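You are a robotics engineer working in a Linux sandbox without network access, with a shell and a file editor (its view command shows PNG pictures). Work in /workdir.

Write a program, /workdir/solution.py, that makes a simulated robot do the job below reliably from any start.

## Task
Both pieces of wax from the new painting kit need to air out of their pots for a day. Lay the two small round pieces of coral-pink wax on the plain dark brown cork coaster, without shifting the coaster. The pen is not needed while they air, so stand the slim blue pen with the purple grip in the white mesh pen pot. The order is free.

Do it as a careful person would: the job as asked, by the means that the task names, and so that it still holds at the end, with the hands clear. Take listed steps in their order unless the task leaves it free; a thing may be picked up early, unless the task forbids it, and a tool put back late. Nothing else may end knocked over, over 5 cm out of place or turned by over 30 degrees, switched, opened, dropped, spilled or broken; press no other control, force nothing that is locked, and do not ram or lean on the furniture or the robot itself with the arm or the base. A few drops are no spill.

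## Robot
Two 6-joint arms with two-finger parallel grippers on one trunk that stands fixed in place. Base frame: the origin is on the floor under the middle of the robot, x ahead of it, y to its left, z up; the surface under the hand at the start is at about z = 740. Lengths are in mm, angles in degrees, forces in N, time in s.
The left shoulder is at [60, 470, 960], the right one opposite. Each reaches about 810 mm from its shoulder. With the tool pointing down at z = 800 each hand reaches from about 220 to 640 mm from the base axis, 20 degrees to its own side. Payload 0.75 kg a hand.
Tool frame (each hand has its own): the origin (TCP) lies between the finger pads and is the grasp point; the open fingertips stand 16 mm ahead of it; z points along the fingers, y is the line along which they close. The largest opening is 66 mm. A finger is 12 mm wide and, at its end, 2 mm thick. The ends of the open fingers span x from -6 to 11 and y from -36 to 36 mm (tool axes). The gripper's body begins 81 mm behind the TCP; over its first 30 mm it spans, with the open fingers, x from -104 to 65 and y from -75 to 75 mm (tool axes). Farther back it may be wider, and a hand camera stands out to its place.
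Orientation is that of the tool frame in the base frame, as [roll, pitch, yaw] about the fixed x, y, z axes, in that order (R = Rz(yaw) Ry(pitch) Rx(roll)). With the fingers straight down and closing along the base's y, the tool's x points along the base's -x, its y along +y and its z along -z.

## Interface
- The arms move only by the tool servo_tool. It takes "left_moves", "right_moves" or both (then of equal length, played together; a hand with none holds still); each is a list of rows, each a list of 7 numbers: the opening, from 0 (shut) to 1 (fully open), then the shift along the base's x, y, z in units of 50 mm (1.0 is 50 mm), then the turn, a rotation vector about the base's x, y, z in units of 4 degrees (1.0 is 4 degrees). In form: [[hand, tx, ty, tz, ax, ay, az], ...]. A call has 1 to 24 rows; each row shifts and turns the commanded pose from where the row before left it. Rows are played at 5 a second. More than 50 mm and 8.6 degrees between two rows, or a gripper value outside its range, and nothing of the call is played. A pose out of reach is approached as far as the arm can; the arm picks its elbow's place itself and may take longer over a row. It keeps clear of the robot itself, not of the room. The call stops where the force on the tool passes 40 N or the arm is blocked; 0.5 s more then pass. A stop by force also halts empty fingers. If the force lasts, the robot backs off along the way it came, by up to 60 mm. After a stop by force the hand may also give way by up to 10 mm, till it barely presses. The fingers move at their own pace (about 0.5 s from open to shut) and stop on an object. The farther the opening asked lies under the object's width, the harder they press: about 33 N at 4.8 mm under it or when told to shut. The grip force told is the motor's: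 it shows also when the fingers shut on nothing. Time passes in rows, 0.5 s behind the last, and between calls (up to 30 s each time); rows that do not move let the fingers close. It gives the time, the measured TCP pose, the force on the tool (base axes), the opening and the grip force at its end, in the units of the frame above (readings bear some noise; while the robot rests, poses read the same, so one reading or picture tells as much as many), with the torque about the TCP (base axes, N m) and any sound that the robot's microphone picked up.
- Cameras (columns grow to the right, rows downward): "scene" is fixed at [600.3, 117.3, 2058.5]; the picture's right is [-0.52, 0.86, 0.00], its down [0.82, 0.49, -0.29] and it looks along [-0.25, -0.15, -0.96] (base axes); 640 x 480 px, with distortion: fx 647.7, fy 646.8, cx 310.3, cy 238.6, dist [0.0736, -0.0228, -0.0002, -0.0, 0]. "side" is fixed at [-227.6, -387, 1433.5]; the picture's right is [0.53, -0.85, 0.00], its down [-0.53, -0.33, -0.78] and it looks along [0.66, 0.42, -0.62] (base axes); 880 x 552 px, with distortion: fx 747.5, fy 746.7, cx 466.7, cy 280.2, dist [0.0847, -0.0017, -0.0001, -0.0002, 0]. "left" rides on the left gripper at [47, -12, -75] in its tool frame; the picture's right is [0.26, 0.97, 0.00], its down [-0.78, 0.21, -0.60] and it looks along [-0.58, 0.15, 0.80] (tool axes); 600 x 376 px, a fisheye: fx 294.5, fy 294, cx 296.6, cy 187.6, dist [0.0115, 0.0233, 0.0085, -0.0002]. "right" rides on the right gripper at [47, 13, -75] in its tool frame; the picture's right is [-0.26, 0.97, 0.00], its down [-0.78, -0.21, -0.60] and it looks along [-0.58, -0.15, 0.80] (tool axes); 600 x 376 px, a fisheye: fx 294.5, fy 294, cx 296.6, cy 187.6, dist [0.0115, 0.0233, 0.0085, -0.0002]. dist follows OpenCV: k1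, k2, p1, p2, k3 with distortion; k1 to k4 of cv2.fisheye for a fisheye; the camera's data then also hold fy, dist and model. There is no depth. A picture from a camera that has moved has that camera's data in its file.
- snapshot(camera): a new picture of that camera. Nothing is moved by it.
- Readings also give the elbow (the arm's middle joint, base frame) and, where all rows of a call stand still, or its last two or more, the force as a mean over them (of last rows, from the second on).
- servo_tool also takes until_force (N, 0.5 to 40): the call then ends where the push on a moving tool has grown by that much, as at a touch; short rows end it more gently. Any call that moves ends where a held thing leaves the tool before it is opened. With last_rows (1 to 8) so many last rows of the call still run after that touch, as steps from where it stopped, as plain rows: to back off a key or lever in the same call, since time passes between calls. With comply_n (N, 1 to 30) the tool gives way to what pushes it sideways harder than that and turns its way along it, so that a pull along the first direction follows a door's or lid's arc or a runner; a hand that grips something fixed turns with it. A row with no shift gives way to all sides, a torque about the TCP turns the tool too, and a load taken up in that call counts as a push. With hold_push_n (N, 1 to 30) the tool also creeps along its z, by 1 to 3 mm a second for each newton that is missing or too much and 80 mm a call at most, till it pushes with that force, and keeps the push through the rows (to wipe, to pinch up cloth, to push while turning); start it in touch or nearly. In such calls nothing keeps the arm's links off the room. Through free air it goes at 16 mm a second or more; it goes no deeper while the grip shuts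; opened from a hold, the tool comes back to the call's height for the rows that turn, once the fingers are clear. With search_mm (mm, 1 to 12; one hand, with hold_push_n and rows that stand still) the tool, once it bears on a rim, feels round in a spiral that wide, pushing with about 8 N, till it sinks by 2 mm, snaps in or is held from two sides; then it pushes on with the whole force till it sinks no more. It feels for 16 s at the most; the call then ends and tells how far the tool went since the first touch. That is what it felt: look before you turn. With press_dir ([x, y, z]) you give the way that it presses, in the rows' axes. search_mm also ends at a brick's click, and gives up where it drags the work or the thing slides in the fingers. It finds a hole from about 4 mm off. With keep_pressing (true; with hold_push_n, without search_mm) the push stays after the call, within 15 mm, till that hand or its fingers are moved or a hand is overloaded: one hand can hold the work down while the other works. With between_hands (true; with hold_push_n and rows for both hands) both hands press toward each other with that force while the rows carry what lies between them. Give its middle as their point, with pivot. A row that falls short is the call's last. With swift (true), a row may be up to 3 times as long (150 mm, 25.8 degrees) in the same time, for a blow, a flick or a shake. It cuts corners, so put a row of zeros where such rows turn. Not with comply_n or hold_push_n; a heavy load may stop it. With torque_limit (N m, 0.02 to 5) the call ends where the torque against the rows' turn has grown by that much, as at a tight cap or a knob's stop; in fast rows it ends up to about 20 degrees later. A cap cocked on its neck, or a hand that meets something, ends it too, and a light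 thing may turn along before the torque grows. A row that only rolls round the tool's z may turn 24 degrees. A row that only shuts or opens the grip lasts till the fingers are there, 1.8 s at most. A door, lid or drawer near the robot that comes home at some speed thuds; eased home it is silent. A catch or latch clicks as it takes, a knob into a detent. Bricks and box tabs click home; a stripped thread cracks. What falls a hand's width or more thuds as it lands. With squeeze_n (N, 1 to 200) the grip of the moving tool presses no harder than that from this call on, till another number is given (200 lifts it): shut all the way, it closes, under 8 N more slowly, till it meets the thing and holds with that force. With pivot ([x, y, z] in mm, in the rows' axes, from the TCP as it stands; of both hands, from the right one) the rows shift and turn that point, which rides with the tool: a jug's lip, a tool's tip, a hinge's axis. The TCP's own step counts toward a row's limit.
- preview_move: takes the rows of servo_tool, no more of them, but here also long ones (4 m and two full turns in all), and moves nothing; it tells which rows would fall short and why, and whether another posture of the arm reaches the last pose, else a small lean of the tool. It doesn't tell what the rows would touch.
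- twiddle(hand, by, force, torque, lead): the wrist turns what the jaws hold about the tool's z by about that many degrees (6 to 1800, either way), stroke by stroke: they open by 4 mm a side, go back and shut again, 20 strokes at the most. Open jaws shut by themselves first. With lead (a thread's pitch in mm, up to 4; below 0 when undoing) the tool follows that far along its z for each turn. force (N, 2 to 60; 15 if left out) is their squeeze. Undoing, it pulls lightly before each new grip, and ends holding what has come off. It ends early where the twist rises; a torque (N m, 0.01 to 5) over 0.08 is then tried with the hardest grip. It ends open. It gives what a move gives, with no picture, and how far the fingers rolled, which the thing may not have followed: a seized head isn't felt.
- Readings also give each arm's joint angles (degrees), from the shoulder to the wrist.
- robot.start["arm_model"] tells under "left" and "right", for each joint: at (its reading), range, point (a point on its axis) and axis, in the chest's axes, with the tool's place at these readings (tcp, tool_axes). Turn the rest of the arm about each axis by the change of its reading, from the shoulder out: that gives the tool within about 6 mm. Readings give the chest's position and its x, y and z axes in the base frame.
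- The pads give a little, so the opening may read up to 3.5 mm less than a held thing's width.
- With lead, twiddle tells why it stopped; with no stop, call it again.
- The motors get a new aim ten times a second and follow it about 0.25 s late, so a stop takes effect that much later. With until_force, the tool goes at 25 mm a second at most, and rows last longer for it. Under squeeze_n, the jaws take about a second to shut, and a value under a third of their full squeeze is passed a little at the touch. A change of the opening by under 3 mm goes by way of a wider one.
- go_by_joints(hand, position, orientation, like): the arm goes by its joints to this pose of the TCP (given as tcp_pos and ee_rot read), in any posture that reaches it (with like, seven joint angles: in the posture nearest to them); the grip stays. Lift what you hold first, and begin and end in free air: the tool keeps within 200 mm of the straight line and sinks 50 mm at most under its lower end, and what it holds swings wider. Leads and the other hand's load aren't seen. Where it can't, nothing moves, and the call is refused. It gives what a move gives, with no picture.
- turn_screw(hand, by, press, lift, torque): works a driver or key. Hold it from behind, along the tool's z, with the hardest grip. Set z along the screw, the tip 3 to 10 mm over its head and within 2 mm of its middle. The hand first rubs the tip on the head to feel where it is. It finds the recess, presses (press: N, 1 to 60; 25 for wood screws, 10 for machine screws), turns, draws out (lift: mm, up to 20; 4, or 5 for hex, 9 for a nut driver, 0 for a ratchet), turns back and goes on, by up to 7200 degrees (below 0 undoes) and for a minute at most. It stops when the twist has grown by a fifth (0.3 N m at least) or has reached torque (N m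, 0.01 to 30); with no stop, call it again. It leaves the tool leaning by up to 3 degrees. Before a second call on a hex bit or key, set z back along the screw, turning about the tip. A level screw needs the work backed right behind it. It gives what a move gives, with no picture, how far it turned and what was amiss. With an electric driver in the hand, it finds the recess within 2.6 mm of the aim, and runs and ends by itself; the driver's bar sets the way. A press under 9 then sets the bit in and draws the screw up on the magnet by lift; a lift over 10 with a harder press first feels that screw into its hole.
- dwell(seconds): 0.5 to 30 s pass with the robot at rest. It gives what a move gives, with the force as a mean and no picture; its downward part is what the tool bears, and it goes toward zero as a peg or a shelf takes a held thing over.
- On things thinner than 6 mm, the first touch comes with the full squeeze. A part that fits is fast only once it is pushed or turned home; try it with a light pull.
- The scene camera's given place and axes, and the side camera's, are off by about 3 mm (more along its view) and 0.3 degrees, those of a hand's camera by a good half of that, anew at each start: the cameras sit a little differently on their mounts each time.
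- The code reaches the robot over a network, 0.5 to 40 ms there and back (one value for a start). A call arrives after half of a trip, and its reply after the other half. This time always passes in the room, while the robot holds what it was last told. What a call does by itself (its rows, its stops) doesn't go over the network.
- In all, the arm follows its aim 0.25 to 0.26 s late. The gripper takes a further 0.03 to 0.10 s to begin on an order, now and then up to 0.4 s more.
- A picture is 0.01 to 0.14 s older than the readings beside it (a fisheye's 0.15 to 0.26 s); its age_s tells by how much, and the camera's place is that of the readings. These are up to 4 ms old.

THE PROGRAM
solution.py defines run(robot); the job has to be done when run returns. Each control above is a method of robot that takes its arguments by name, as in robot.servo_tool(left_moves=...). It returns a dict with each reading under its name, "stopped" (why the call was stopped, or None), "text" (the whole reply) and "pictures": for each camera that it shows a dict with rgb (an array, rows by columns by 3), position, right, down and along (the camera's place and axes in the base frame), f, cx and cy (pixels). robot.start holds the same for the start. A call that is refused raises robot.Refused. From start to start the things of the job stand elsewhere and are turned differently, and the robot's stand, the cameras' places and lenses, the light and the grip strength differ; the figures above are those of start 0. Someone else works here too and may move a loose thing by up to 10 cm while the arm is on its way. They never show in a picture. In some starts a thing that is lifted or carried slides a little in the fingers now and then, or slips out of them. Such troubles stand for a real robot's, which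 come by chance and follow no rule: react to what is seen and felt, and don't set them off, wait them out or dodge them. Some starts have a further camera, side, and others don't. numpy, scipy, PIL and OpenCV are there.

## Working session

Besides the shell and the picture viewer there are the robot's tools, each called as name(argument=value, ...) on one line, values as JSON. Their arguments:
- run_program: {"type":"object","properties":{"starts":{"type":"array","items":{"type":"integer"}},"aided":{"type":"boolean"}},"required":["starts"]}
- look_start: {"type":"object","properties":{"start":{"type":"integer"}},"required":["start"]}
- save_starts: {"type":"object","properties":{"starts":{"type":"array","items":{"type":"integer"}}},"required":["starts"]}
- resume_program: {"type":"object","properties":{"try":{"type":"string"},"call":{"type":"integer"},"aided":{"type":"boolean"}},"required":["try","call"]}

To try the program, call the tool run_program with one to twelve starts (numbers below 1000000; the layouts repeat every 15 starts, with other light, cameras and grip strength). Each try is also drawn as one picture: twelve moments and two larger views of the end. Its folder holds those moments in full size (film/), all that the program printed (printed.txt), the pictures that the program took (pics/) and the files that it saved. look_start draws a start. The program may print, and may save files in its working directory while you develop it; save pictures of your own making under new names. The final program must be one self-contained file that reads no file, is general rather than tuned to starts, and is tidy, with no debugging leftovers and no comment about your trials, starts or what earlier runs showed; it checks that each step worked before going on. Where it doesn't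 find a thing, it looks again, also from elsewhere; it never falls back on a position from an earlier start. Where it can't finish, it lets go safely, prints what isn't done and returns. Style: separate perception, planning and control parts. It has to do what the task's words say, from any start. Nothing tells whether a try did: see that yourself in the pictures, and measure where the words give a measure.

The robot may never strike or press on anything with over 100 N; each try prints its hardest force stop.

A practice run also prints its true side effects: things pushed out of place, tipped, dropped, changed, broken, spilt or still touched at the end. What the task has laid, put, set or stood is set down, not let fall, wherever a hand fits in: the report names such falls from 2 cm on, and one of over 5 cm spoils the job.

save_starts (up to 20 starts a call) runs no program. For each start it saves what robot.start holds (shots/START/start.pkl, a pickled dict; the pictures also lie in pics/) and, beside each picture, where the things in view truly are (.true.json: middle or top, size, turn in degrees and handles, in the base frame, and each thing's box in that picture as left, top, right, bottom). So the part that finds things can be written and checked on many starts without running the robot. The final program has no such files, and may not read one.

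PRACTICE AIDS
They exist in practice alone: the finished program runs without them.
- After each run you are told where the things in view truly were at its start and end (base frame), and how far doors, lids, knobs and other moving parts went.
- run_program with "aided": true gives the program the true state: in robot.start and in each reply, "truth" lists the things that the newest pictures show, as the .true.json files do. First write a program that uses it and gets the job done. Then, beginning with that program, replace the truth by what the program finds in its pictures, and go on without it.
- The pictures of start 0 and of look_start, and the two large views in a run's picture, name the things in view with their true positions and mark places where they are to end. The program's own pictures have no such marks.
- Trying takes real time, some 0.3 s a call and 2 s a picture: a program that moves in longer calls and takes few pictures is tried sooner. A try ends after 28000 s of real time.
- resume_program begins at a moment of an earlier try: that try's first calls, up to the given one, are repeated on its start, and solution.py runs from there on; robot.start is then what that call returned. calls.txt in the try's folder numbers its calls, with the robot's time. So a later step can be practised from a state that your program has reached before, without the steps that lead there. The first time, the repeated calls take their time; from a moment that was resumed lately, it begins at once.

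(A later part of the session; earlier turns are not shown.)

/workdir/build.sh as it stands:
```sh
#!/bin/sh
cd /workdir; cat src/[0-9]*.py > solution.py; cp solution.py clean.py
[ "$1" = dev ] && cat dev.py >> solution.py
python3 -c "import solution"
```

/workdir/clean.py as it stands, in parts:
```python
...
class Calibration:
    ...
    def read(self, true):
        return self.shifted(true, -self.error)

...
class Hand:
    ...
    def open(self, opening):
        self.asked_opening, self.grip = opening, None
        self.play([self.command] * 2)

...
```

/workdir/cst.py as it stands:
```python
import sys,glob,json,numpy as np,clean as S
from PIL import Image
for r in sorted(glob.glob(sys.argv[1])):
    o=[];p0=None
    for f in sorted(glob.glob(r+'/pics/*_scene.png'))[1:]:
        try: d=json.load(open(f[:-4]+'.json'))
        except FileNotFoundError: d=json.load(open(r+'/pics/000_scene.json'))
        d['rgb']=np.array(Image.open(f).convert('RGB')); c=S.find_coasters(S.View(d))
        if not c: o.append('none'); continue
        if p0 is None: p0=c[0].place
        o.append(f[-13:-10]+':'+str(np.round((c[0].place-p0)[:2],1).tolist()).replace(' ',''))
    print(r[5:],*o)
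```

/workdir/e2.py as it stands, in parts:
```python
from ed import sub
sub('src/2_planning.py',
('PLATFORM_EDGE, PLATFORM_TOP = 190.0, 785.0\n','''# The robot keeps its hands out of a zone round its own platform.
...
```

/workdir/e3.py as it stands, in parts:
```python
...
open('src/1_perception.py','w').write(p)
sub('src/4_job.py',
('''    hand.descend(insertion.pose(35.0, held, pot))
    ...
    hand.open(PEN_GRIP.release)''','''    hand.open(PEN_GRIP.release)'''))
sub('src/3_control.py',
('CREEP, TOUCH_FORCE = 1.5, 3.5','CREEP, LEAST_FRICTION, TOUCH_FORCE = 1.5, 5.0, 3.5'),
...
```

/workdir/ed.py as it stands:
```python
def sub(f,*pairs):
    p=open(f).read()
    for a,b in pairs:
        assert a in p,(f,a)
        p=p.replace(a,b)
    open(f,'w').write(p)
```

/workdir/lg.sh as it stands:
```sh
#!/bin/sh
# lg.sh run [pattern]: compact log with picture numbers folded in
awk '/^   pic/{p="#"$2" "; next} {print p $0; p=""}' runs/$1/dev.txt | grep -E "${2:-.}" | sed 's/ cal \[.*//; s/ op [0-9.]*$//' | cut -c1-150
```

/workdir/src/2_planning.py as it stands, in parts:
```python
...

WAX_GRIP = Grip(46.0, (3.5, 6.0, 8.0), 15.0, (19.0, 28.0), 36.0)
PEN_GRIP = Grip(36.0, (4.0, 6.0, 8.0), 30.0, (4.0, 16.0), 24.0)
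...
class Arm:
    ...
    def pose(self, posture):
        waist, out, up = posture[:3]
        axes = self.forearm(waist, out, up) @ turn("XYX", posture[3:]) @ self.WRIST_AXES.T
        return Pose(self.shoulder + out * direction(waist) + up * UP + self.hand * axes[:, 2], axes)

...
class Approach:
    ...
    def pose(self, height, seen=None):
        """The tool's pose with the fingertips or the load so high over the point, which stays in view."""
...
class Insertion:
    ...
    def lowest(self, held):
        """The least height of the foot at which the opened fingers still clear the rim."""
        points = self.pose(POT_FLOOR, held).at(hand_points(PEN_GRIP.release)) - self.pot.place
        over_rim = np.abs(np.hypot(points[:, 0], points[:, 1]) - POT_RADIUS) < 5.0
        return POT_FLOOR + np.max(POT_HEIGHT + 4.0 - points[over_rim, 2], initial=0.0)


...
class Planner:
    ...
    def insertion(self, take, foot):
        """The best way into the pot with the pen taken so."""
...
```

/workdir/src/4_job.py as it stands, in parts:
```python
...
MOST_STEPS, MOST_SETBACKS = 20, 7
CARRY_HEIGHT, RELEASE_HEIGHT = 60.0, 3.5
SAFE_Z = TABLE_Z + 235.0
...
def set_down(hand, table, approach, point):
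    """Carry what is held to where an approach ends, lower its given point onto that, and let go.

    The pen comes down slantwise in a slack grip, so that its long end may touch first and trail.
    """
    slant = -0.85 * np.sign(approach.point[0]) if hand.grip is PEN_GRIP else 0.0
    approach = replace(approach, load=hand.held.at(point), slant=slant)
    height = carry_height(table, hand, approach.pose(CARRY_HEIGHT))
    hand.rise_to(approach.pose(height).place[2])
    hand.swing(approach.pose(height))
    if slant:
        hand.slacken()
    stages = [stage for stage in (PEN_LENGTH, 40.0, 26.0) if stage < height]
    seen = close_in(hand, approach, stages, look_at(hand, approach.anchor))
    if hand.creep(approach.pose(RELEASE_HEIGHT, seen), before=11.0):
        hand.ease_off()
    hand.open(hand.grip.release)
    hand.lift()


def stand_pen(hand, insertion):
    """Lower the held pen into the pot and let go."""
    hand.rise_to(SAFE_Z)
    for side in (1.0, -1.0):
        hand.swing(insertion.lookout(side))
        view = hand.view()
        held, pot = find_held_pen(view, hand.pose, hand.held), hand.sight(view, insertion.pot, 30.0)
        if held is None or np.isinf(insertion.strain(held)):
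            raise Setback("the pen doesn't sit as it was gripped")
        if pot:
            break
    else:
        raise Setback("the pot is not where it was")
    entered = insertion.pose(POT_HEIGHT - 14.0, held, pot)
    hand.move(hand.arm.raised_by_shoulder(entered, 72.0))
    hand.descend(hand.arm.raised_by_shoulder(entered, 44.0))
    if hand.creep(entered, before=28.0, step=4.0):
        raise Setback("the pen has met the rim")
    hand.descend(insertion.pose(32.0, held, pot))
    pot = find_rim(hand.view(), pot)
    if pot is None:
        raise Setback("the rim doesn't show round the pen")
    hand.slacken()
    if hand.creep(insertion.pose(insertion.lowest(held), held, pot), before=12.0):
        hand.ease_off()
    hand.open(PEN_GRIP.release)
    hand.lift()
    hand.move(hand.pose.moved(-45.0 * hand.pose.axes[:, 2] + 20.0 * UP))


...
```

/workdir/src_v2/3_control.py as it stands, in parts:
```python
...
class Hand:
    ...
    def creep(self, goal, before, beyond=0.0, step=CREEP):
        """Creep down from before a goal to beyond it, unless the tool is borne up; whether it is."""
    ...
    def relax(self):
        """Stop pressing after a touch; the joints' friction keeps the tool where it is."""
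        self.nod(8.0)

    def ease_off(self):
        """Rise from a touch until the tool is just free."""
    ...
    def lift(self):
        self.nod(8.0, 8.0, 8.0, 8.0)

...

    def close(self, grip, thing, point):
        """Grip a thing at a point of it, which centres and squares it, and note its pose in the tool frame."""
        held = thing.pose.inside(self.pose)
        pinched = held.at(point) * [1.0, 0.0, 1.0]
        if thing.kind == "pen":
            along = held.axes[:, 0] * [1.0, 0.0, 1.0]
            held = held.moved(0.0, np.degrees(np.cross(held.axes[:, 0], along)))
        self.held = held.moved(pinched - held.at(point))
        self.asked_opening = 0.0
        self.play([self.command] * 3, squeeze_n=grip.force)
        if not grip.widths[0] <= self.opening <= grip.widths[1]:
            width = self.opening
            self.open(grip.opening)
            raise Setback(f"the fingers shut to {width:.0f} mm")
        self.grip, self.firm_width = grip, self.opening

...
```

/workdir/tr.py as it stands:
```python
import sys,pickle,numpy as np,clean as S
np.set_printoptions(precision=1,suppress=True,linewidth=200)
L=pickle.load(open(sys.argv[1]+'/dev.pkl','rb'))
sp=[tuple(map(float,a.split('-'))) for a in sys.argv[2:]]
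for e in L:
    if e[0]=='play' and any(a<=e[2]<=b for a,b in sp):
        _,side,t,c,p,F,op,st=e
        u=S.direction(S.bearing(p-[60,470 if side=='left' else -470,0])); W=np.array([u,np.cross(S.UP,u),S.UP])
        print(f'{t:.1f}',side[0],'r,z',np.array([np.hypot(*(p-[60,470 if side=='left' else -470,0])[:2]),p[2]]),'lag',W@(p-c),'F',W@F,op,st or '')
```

```bash
cd /workdir && ./lg.sh 025_start313 | awk '/TAKE wax/{n++} n==1' | tail -16 | cut -c1-140; python3 tr.py runs/025_start313 48-62 | cut -c1-100; cat > sd.py <<'E'
import glob,re,numpy as np
for r in sorted(glob.glob('runs/01[015]_*')+glob.glob('runs/02[235]_*')):
    L=[l for l in open(r+'/dev.txt').read().split('\n') if not l.startswith('   pic')]
    o=[]
    for i,l in enumerate(L):
        if ' creep ' in l and any('sight coaster' in x for x in L[i-2:i]):
            v=lambda s:np.array(eval(re.search(r'\[[^]]*\]',s)[0]))
            op=next(x for x in L[i:] if ' opened ' in x); li=next(x for x in L[i:] if ' lifted ' in x)
            o.append(f"{'T' if 'True' in l else 'F'} dz{re.search(r'dz (\S+)',l)[1]} Fz{eval(l.split(' F ')[1])[2]:.0f} op{(v(op)-v(l))[2]:.1f} li{(v(li)-v(op)).round(0).astype(int).tolist()}".replace(', ',','))
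    print(r[5:],' | '.join(o))
E
python3 sd.py
```

```text
47 l closed 24.4 15.4 [441.3,93.8,757.4]
49 l lifted [443.4,91.2,765.7] th 1.6
50 l move [443.4,91.2,821.1] err [-2.1,2.5,-25.9] [1.3,1.5,-0.1] F [-1.2,0.8,-8.7]
51 l swing [350.7,118.4,821.1] err [1.5,1.6,-15.2] [1.1,0.7,0.2] F [11.4,-12.8,-5.5]
#6 51 l sight coaster [-0.4,1.3,-0.5] 0.0 0.5 tool [20.4,-3.4,66.9]
52 l move [350.3,119.7,800.5] err [4.1,-2.6,0.3] [-0.2,-0.6,0.2] F [4.8,-4.2,3.6]
#7 52 l sight coaster [0.,0.6,-0.3] 0.0 0.49 tool [25.1,-3.5,60.9]
53 l move [350.8,119.,786.8] err [1.6,-1.1,3.2] [-0.3,-0.2,-0.] F [2.4,-3.,5.7]
#8 53 l sight coaster [-0.,0.7,-0.3] 0.0 0.47 tool [23.,-2.2,50.2]
54 l move [353.6,115.6,775.3] err [-0.4,0.9,1.6] [0.1,-0.1,-0.3] F [2.3,-2.8,5.6]
59 l creep False [350.3,120.2,764.8] fric [3.6,5.7,5.6] dz 0.6 tipz 748.8 F [0.5,0.2,6.2]
60 l opened 35.6 [348.8,121.4,762.6]
62 l lifted [352.7,117.3,777.1] th 1.6
64 l move [352.7,117.3,975.] err [-1.6,1.4,-22.6] [1.6,1.9,-0.2] F [-0.4,-1.4,-8.3]
67 l swing [300.,470.2,1000.] err [1.7,-1.8,-5.7] [0.5,0.7,-0.2] F [12.5,-0.8,4.6]
#9 survey wax[348.3,123.9,745.]q0.95 wax[407.2,249.9,740.]q0.88 coaster[336.4,133.2,740.]q0.93 pen[402.6,-97.8,740.]q0.74 pot[551.5,-169.,74
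48.6 l r,z [533.6 764.4] lag [-14.9  -1.  -26.8] F [-0.3  0.  -9.5] 24.4 
49.5 l r,z [530.4 793.8] lag [-12.3  -1.6 -26. ] F [-1.4 -0.3 -8.7] 24.4 
51.1 l r,z [450.6 804.5] lag [ -9.2  -0.6 -15.3] F [17.1  0.3 -5.5] 24.4 
52.1 l r,z [453.9 799.5] lag [-4.3 -1.5  0.3] F [6.3 0.9 3.6] 24.4 
53.1 l r,z [451.8 788.6] lag [-2.6 -1.1  3.5] F [ 3.8 -0.1  5.7] 24.4 
54.1 l r,z [453.3 775.5] lag [-3.7 -0.9  5.1] F [ 3.6 -0.1  5.6] 24.4 
54.8 l r,z [452.3 774.1] lag [-4.1 -0.6  5.2] F [3.5 0.3 5.6] 24.4 
55.6 l r,z [450.5 769.8] lag [-5.3 -0.7  2.4] F [-6.6  0.5  4.4] 24.4 
56.3 l r,z [450.2 769.3] lag [-5.  -0.7  3.4] F [-1.4  0.4  5.1] 24.4 
57.0 l r,z [450.3 768.2] lag [-4.2 -0.6  3.8] F [ 0.4 -0.2  5.5] 24.4 
57.8 l r,z [448.3 764.6] lag [-5.6 -0.7  1.7] F [-12.2  -0.4   3.9] 24.4 
58.5 l r,z [448.2 764.2] lag [-5.  -0.7  2.8] F [-3.  -0.3  5.5] 24.4 
59.2 l r,z [448.6 763.4] lag [-4.  -0.8  3.5] F [0.2 0.5 6.2] 24.4 
60.4 l r,z [446.7 761.2] lag [-5.9 -1.1  1.3] F [-3.7 -0.4  3.7] 35.6 
61.7 l r,z [452.3 775.7] lag [-13.2  -0.9 -16.7] F [ 4.8 -0.3 -8.8] 35.6 
010_start5 F dz0.1 Fz4 op-0.3 li[2,-2,10] | F dz-0.4 Fz5 op-0.1 li[4,-3,14]
010_start6 F dz0.4 Fz5 op-0.8 li[2,-6,15] | F dz-1.2 Fz5 op-0.7 li[5,-6,16]
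010_start7 F dz0.6 Fz3 op-1.7 li[4,-2,11] | F dz0.6 Fz5 op-0.4 li[3,-4,13]
010_start8 F dz-0.1 Fz3 op-0.5 li[5,-6,17] | F dz0.7 Fz5 op-0.5 li[3,-3,13]
011_start10 F dz-0.7 Fz3 op-0.1 li[2,-2,6] | F dz-1.1 Fz4 op-0.3 li[1,-2,4]
011_start11 F dz0.1 Fz5 op-0.7 li[3,-3,11] | F dz-0.3 Fz5 op-0.3 li[3,-3,11]
011_start12 F dz-0.7 Fz5 op-0.7 li[5,-7,14] | F dz0.4 Fz6 op-0.4 li[6,-9,16]
011_start13 F dz0.5 Fz4 op-0.2 li[4,-4,12] | F dz-0.2 Fz6 op-1.1 li[4,-6,17]
011_start14 F dz0.3 Fz4 op-0.1 li[4,-4,13] | F dz-1.0 Fz4 op-0.3 li[6,-6,17]
011_start9 F dz-2.5 Fz3 op0.0 li[2,3,9] | F dz-0.6 Fz5 op-0.5 li[2,-4,12]
015_start12 F dz0.4 Fz8 op-0.9 li[4,-5,14] | F dz-0.9 Fz6 op-0.5 li[6,-7,18]
015_start14 F dz-1.7 Fz3 op-1.0 li[5,-3,14] | F dz-0.4 Fz5 op-0.5 li[6,-4,14]
015_start29 F dz0.3 Fz6 op-1.8 li[4,-3,14] | F dz-1.2 Fz5 op-0.2 li[4,-4,14]
015_start44 F dz0.3 Fz4 op-0.3 li[4,-3,12] | F dz0.7 Fz5 op-0.3 li[4,-3,14]
022_start210 F dz-0.4 Fz4 op-1.0 li[0,1,4] | F dz-2.4 Fz5 op-0.2 li[1,-2,6]
022_start211 F dz-2.0 Fz3 op-0.2 li[2,-3,7] | F dz-0.9 Fz3 op-0.1 li[2,-2,8]
022_start212 F dz0.5 Fz4 op-0.5 li[4,-3,12] | F dz-0.7 Fz4 op-1.3 li[5,-3,14]
022_start213 F dz0.5 Fz4 op-1.7 li[1,3,7] | F dz0.5 Fz5 op-0.1 li[3,-3,12]
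022_start214 F dz-1.2 Fz3 op-0.4 li[6,-5,17] | F dz0.7 Fz4 op0.0 li[6,-5,18]
022_start224 F dz-0.3 Fz4 op-0.4 li[3,-4,12] | F dz-0.7 Fz4 op0.0 li[5,-4,17]
023_start229 F dz-2.3 Fz4 op0.1 li[7,-3,17] | F dz0.1 Fz4 op0.0 li[7,-4,19]
023_start231 F dz-1.1 Fz6 op-0.2 li[4,-6,16] | F dz-0.6 Fz5 op-0.4 li[4,-4,15]
023_start236 F dz-1.3 Fz4 op-0.3 li[2,-3,12] | F dz0.1 Fz4 op-0.5 li[3,-4,13]
023_start239 F dz0.3 Fz4 op-0.2 li[3,-2,9] | F dz0.2 Fz4 op-0.7 li[5,-4,14]
025_start313 F dz0.6 Fz6 op-2.2 li[4,-4,14] | F dz0.3 Fz5 op-1.6 li[5,-7,17]
```

```bash
cd /workdir && cp runs/024_start303/solution.py solution_v024.py && python3 - <<'E'
from ed import sub
sub('src/3_control.py',('''    def close(self, grip, thing, point):
''','''    def let_go(self, goal, before):
        """Creep down to a goal or a touch, open the fingers with nothing pressing them down, and lift them."""
        if self.creep(goal, before):
            self.ease_off()
        else:
            self.relax()
        self.open(self.grip.release)
        self.lift()

    def close(self, grip, thing, point):
'''),('''"""Stop pressing after a touch; the joints' friction keeps the tool where it is."""''','''"""Stop pressing downward; the joints' friction keeps the tool where it is."""'''))
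sub('src/4_job.py',('''    if hand.creep(approach.pose(RELEASE_HEIGHT, seen), before=11.0):
        hand.ease_off()
    hand.open(hand.grip.release)
    hand.lift()
''','''    hand.let_go(approach.pose(RELEASE_HEIGHT, seen), before=10.0)
'''),('''    if hand.creep(insertion.pose(insertion.lowest(held), held, pot), before=12.0):
        hand.ease_off()
    hand.open(PEN_GRIP.release)
    hand.lift()
''','''    hand.let_go(insertion.pose(insertion.lowest(held), held, pot), before=12.0)
'''),('60.0, 3.5','60.0, 4.5'))
sub('src/2_planning.py',('(19.0, 28.0), 36.0)','(19.0, 28.0), 32.0)'))
E
./build.sh dev; sed -i "s#glob.glob('runs/01\[015\]_\*')+glob.glob('runs/02\[235\]_\*')#glob.glob(__import__('sys').argv[1])#" sd.py
```

```text
(no output)
```

run_program(starts=[313,327,330,332], aided=true)

```text
start 313: the program ran to its end; ended at 162 s after 155 calls; force stops 0; side effects: none; picture: runs/026_start313/film.png
truly, at the start (base frame, mm): piece of pink wax middle [406.0, 253.0, 743.0], turned -31.0 degrees; round cork coaster middle [335.0, 137.0, 742.0], turned -145.0 degrees; piece of pink wax middle [394.0, 39.0, 743.0], turned -159.0 degrees; blue drill pen middle [400.0, -92.0, 746.0], turned 66.0 degrees; pen pot top [547.0, -165.0, 744.0], turned -120.0 degrees; clear wax pot middle [498.0, 290.0, 747.0], turned -90.0 degrees; clear wax pot middle [515.0, 335.0, 747.0], turned -90.0 degrees; pen pot middle [547.0, -165.0, 789.0], turned -120.0 degrees; white drill tray middle [520.0, 185.0, 745.0], turned -96.0 degrees; lid of the clear wax pot middle [370.0, 400.0, 744.0], turned -90.0 degrees; multi-placer of the blue drill pen middle [424.0, -37.0, 744.0], turned 66.0 degrees; long drawstring middle [588.0, 359.0, 747.0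]; pink drill pen middle [350.0, -300.0, 746.0], turned -90.0 degrees; cream drawstring pouch middle [548.0, 428.0, 753.0]; lid of the clear wax pot middle [400.0, 450.0, 744.0], turned -90.0 degrees; short drawstring middle [619.0, 389.0, 757.0]
truly, at the end (base frame, mm): piece of pink wax middle [315.0, 150.0, 748.0], turned -48.0 degrees; round cork coaster middle [335.0, 137.0, 742.0], turned -145.0 degrees; piece of pink wax middle [349.0, 129.0, 748.0], turned -148.0 degrees; blue drill pen middle [561.0, -165.0, 804.0], turned 161.0 degrees; pen pot top [547.0, -164.0, 744.0], turned -120.0 degrees; lid of the clear wax pot middle [370.0, 400.0, 744.0], turned -90.0 degrees; lid of the clear wax pot middle [400.0, 450.0, 744.0], turned -90.0 degrees; multi-placer of the pink drill pen middle [350.0, -360.0, 744.0], turned -90.0 degrees; pink drill pen middle [350.0, -300.0, 746.0], turned -90.0 degrees; yellow flat-backed gem middle [494.0, -397.0, 744.0], turned -90.0 degrees; blue flat-backed gem middle [491.0, -370.0, 744.0], turned -90.0 degrees; gummed plywood gem blank middle [510.0, -495.0, 742.0], turned -90.0 degrees; orange flat-backed gem middle [513.0, -400.0, 744.0], turned -90.0 degrees; green drill tray middle [500.0, -370.0, 745.0], turned -82.0 degrees; red flat-backed gem middle [487.0, -343.0, 744.0], turned -90.0 degrees; purple flat-backed gem middle [510.0, -373.0, 744.0], turned -90.0 degrees
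truly, parts that move: upper arm of the tweezers turns from 0 (shut) to 3 (open) degrees: -0 at the start, -0 to -0 on the way, -0 at the end
Setback with the wax: the wax is not where it was
Done.

start 327: the program ran to its end; ended at 252 s after 268 calls; force stops 0; side effects: none; picture: runs/026_start327/film.png
truly, at the start (base frame, mm): piece of pink wax middle [395.0, 142.0, 743.0], turned -27.0 degrees; round cork coaster middle [306.0, 160.0, 742.0], turned 7.0 degrees; piece of pink wax middle [429.0, -39.0, 743.0], turned -160.0 degrees; blue drill pen middle [324.0, -121.0, 746.0], turned -155.0 degrees; pen pot top [528.0, -165.0, 744.0], turned -159.0 degrees; pink drill pen middle [350.0, -300.0, 746.0], turned -90.0 degrees; pen pot middle [528.0, -165.0, 789.0], turned -159.0 degrees; multi-placer of the blue drill pen middle [270.0, -147.0, 744.0], turned -155.0 degrees; white drill tray middle [520.0, 185.0, 745.0], turned -96.0 degrees; small glazed dish middle [502.0, 72.0, 748.0], turned -90.0 degrees; clear wax pot middle [498.0, 290.0, 747.0], turned -90.0 degrees; multi-placer of the pink drill pen middle [350.0, -360.0, 744.0], turned -90.0 degrees; red flat-backed gem middle [487.0, -343.0, 744.0], turned -90.0 degrees; green flat-backed gem middle [506.0, -346.0, 744.0], turned -90.0 degrees; clear wax pot middle [515.0, 335.0, 747.0], turned -90.0 degrees; green drill tray middle [500.0, -370.0, 745.0], turned -82.0 degrees
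truly, at the end (base frame, mm): piece of pink wax middle [292.0, 175.0, 748.0], turned -26.0 degrees; round cork coaster middle [306.0, 160.0, 742.0], turned 7.0 degrees; piece of pink wax middle [314.0, 148.0, 748.0], turned -134.0 degrees; blue drill pen middle [532.0, -172.0, 799.0], turned 146.0 degrees; pen pot top [528.0, -165.0, 744.0], turned -159.0 degrees; lid of the clear wax pot middle [370.0, 400.0, 744.0], turned -90.0 degrees; lid of the clear wax pot middle [400.0, 450.0, 744.0], turned -90.0 degrees; multi-placer of the pink drill pen middle [350.0, -360.0, 744.0], turned -90.0 degrees; pink drill pen middle [350.0, -300.0, 746.0], turned -90.0 degrees; gummed plywood gem blank middle [510.0, -495.0, 742.0], turned -90.0 degrees; green drill tray middle [500.0, -370.0, 745.0], turned -82.0 degrees; cream drawstring pouch middle [548.0, 428.0, 753.0]; clear wax pot middle [515.0, 335.0, 747.0], turned -90.0 degrees; clear wax pot middle [498.0, 290.0, 747.0], turned -90.0 degrees; drum of the roller middle [550.0, -595.0, 755.0], turned to 0.0 degrees (shut 0.0, open 360.0); long drawstring middle [588.0, 359.0, 747.0]
truly, parts that move: upper arm of the tweezers turns from 0 (shut) to 3 (open) degrees: -0 at the start, -0 to -0 on the way, -0 at the end; drum of the roller turns from 0 (shut) to 360 (open) degrees: 0 at the start, 0 to 0 on the way, 0 at the end
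Setback with the wax: the wax is not where it was
Setback with the pen: what was held has left the fingers
Done.

start 330: the program ran to its end; ended at 178 s after 183 calls; force stops 0; side effects: none; picture: runs/026_start330/film.png
truly, at the start (base frame, mm): piece of pink wax middle [420.0, 184.0, 743.0], turned 92.0 degrees; round cork coaster middle [435.0, 30.0, 742.0], turned 42.0 degrees; piece of pink wax middle [373.0, -118.0, 743.0], turned 35.0 degrees; blue drill pen middle [345.0, -235.0, 746.0], turned -121.0 degrees; pen pot top [521.0, -271.0, 744.0], turned -126.0 degrees; lid of the clear wax pot middle [420.0, 250.0, 744.0], turned -90.0 degrees; pen pot middle [521.0, -271.0, 789.0], turned -126.0 degrees; clear wax pot middle [548.0, 140.0, 747.0], turned -90.0 degrees; clear wax pot middle [565.0, 185.0, 747.0], turned -90.0 degrees; lid of the clear wax pot middle [450.0, 300.0, 744.0], turned -90.0 degrees; pink drill pen middle [400.0, -450.0, 746.0], turned -90.0 degrees; white drill tray middle [570.0, 35.0, 745.0], turned -96.0 degrees; multi-placer of the blue drill pen middle [314.0, -286.0, 744.0], turned -121.0 degrees; multi-placer of the pink drill pen middle [400.0, -510.0, 744.0], turned -90.0 degrees; cream drawstring pouch middle [598.0, 278.0, 753.0]; small glazed dish middle [552.0, -78.0, 748.0], turned -90.0 degrees
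truly, at the end (base frame, mm): piece of pink wax middle [447.0, 44.0, 748.0], turned 49.0 degrees; round cork coaster middle [435.0, 30.0, 742.0], turned 41.0 degrees; piece of pink wax middle [423.0, 18.0, 748.0], turned 66.0 degrees; blue drill pen middle [535.0, -280.0, 806.0], turned 154.0 degrees; pen pot top [521.0, -271.0, 744.0], turned -126.0 degrees; pink drill pen middle [400.0, -450.0, 746.0], turned -90.0 degrees; multi-placer of the pink drill pen middle [400.0, -510.0, 744.0], turned -90.0 degrees; lid of the clear wax pot middle [450.0, 300.0, 744.0], turned -90.0 degrees; lid of the clear wax pot middle [420.0, 250.0, 744.0], turned -90.0 degrees; red flat-backed gem middle [537.0, -493.0, 744.0], turned -90.0 degrees; blue flat-backed gem middle [541.0, -520.0, 744.0], turned -90.0 degrees; yellow flat-backed gem middle [544.0, -547.0, 744.0], turned -90.0 degrees; green drill tray middle [550.0, -520.0, 745.0], turned -82.0 degrees; green flat-backed gem middle [556.0, -496.0, 744.0], turned -90.0 degrees; purple flat-backed gem middle [560.0, -523.0, 744.0], turned -90.0 degrees; orange flat-backed gem middle [563.0, -550.0, 744.0], turned -90.0 degrees
truly, parts that move: upper arm of the tweezers turns from 0 (shut) to 3 (open) degrees: -0 at the start, -0 to -0 on the way, -0 at the end
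Setback with the wax: the wax is not where it was
Done.

start 332: the program ran to its end; ended at 193 s after 188 calls; force stops 0; side effects: none; picture: runs/026_start332/film.png
truly, at the start (base frame, mm): piece of pink wax middle [374.0, 299.0, 743.0], turned 139.0 degrees; round cork coaster middle [411.0, 197.0, 742.0], turned -167.0 degrees; piece of pink wax middle [333.0, -136.0, 743.0], turned 169.0 degrees; blue drill pen middle [345.0, -35.0, 746.0], turned -89.0 degrees; pen pot top [482.0, -118.0, 744.0], turned -9.0 degrees; clear wax pot middle [498.0, 240.0, 747.0], turned -90.0 degrees; white drill tray middle [520.0, 135.0, 745.0], turned -96.0 degrees; lid of the clear wax pot middle [370.0, 350.0, 744.0], turned -90.0 degrees; clear wax pot middle [515.0, 285.0, 747.0], turned -90.0 degrees; small glazed dish middle [502.0, 22.0, 748.0], turned -90.0 degrees; multi-placer of the blue drill pen middle [346.0, -95.0, 744.0], turned -89.0 degrees; lid of the clear wax pot middle [400.0, 400.0, 744.0], turned -90.0 degrees; long drawstring middle [588.0, 309.0, 747.0]; cream drawstring pouch middle [548.0, 378.0, 753.0]; pen pot middle [482.0, -118.0, 789.0], turned -9.0 degrees; short drawstring middle [619.0, 340.0, 757.0]
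truly, at the end (base frame, mm): piece of pink wax middle [426.0, 197.0, 748.0], turned 165.0 degrees; round cork coaster middle [411.0, 197.0, 742.0], turned -167.0 degrees; piece of pink wax middle [392.0, 196.0, 748.0], turned 161.0 degrees; blue drill pen middle [480.0, -119.0, 791.0], turned -32.0 degrees; pen pot top [482.0, -118.0, 744.0], turned -9.0 degrees; multi-placer of the pink drill pen middle [350.0, -410.0, 744.0], turned -90.0 degrees; pink drill pen middle [350.0, -350.0, 746.0], turned -90.0 degrees; lid of the clear wax pot middle [400.0, 400.0, 744.0], turned -90.0 degrees; lid of the clear wax pot middle [370.0, 350.0, 744.0], turned -90.0 degrees; green drill tray middle [500.0, -420.0, 745.0], turned -82.0 degrees; gummed plywood gem blank middle [510.0, -545.0, 742.0], turned -90.0 degrees; cream drawstring pouch middle [548.0, 378.0, 753.0]; drum of the roller middle [550.0, -645.0, 755.0], turned to 0.0 degrees (shut 0.0, open 360.0); clear wax pot middle [515.0, 285.0, 747.0], turned -90.0 degrees; sponge middle [525.0, 700.0, 756.0]; clear wax pot middle [498.0, 240.0, 747.0], turned -90.0 degrees
truly, parts that move: drum of the roller turns from 0 (shut) to 360 (open) degrees: 0 at the start, 0 to 0 on the way, 0 at the end; upper arm of the tweezers turns from 0 (shut) to 3 (open) degrees: -0 at the start, -0 to -0 on the way, -0 at the end
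Done.
```

```bash
cd /workdir && python3 sd.py 'runs/026_*'; python3 cst.py 'runs/026_*'; ./lg.sh 026_start327 | awk '/TAKE pen/{n++} n' | grep -E 'survey|TAKE|SETB|creep|closed|held pen|rim|lifted|opened|swing' | cut -c1-170
```

```text
026_start313 F dz0.7 Fz5 op0.0 li[6,-7,23] | F dz-0.4 Fz4 op-0.2 li[6,-8,22]
026_start327 F dz-0.6 Fz5 op-0.3 li[6,-7,23] | F dz-1.0 Fz3 op0.3 li[6,-9,25]
026_start330 F dz-0.3 Fz5 op0.2 li[0,2,6] | F dz0.7 Fz4 op-0.2 li[3,-2,14]
026_start332 F dz0.2 Fz5 op-1.2 li[5,-4,19] | F dz-1.5 Fz4 op0.0 li[6,-5,20]
026_start313 006:[0.0,0.0] 021:[-0.1,-0.0] 068:[-0.1,-0.1] 114:[-0.5,0.2] 178:[-0.8,0.2]
026_start327 005:[0.0,0.0] 102:[0.0,0.0] 149:[-0.0,-0.0] 164:[-0.0,0.0] 208:[0.1,0.1] 238:[-0.2,0.2] 299:[0.0,0.1]
026_start330 005:[0.0,0.0] 020:[-0.0,-0.0] 100:[0.0,-0.1] 146:[0.1,-0.0] 209:[0.2,-0.0]
026_start332 005:[0.0,0.0] 054:[0.1,0.0] 102:[-0.1,0.1] 153:[-0.2,0.0] 216:[-0.2,0.1]
TAKE pen right lean -24.0 yaw 25 [-25.,0.,0.] cost 0.6
171 r opened 35.6 [303.5,-466.8,1000.9]
175 r swing [352.,-114.3,975.8] err [4.4,1.5,-0.7] [-0.2,-0.5,-0.5] F [-20.2,-22.1,-8.7]
187 r creep True [353.1,-112.9,759.5] fric [5.3,5.5,5.4] dz -0.4 tipz 743.7 F [9.1,7.9,10.3]
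189 r closed 11.9 28.3 [353.,-112.6,759.2]
190 r lifted [357.3,-108.,772.4] th 2.6
move SETBACK what was held has left the fingers
197 r swing [300.,-470.,1000.] err [6.3,5.8,1.8] [0.4,0.3,0.7] F [14.,1.6,4.3]
#44 survey wax[294.7,172.,745.]q0.68 wax[317.6,143.7,745.]q0.67 coaster[308.,155.6,740.]q0.78 pen[330.4,-96.8,740.]q0.68 pot[532.,-172.,740.]q0.78 -17
TAKE pen right lean -24.0 yaw 8 [-25.,0.,0.] cost 5.2
200 r opened 36.1 [306.,-466.,1001.5]
203 r swing [360.8,-92.7,975.8] err [5.2,1.3,-0.1] [-0.4,-0.5,0.4] F [-23.2,-23.1,-7.4]
214 r creep True [361.1,-90.8,758.] fric [5.6,5.5,5.9] dz -0.6 tipz 742.2 F [-3.7,-4.8,9.6]
216 r closed 11.9 28.1 [361.6,-90.8,758.8]
217 r lifted [366.,-86.7,772.1] th 2.1
222 r swing [439.1,-185.3,963.] err [2.8,5.3,-14.1] [-1.7,1.,0.3] F [15.4,16.8,1.]
#50 held pen ['[0.1,-0.2,2.2]', '[1.1,-0.6,-2.5]']
232 r creep False [550.4,-182.9,918.6] fric [5.9,1.,7.6] dz -2.1 tipz 902.3 F [-6.9,-8.6,2.3]
#51 rim ('[0.,-8.,-8.]', 0.73)
242 r creep False [536.3,-185.8,833.2] fric [7.6,5.3,4.3] dz 0.5 tipz 816.9 F [-6.1,-6.3,6.2]
244 r opened 24.4 [535.7,-186.3,832.8]
246 r lifted [537.6,-184.1,845.8] th 2.1
252 r swing [300.,-470.,1000.] err [-1.7,2.5,-4.6] [0.8,1.1,-0.1] F [13.7,1.5,4.5]
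#52 survey wax[317.6,143.7,745.]q0.67 wax[294.5,172.1,745.]q0.64 coaster[308.3,155.6,740.]q0.78 pot[532.,-172.,740.]q0.75 None inpot True
```

View /workdir/runs/026_start327/film.png

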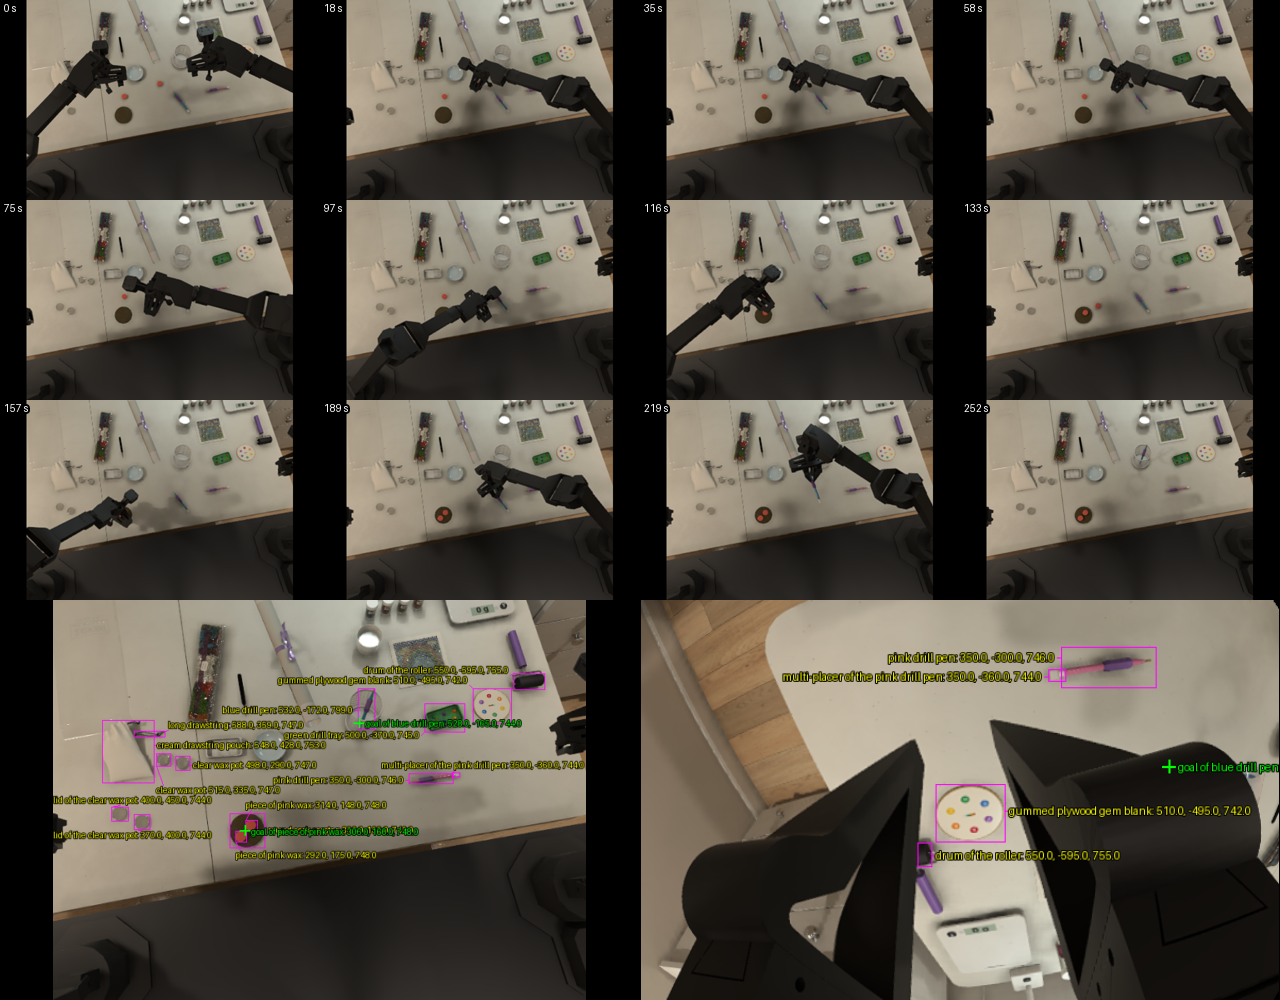

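```bash
cd /workdir && ./build.sh && wc -l solution.py && md5sum solution.py && grep -c -E 'pickle|_say|truth' solution.py; awk 'length>120' solution.py; tail -5 solution.py
```

```text
1322 solution.py
db99b5ce53ea8dfc0313ec8ea3809414  solution.py
0
        elif step.onward:
            detours += 1
        park(hand)
        table = survey(robot, hands)
    print("Not done: " + "; ".join(undone(table)) if undone(table) else "Done.")
```

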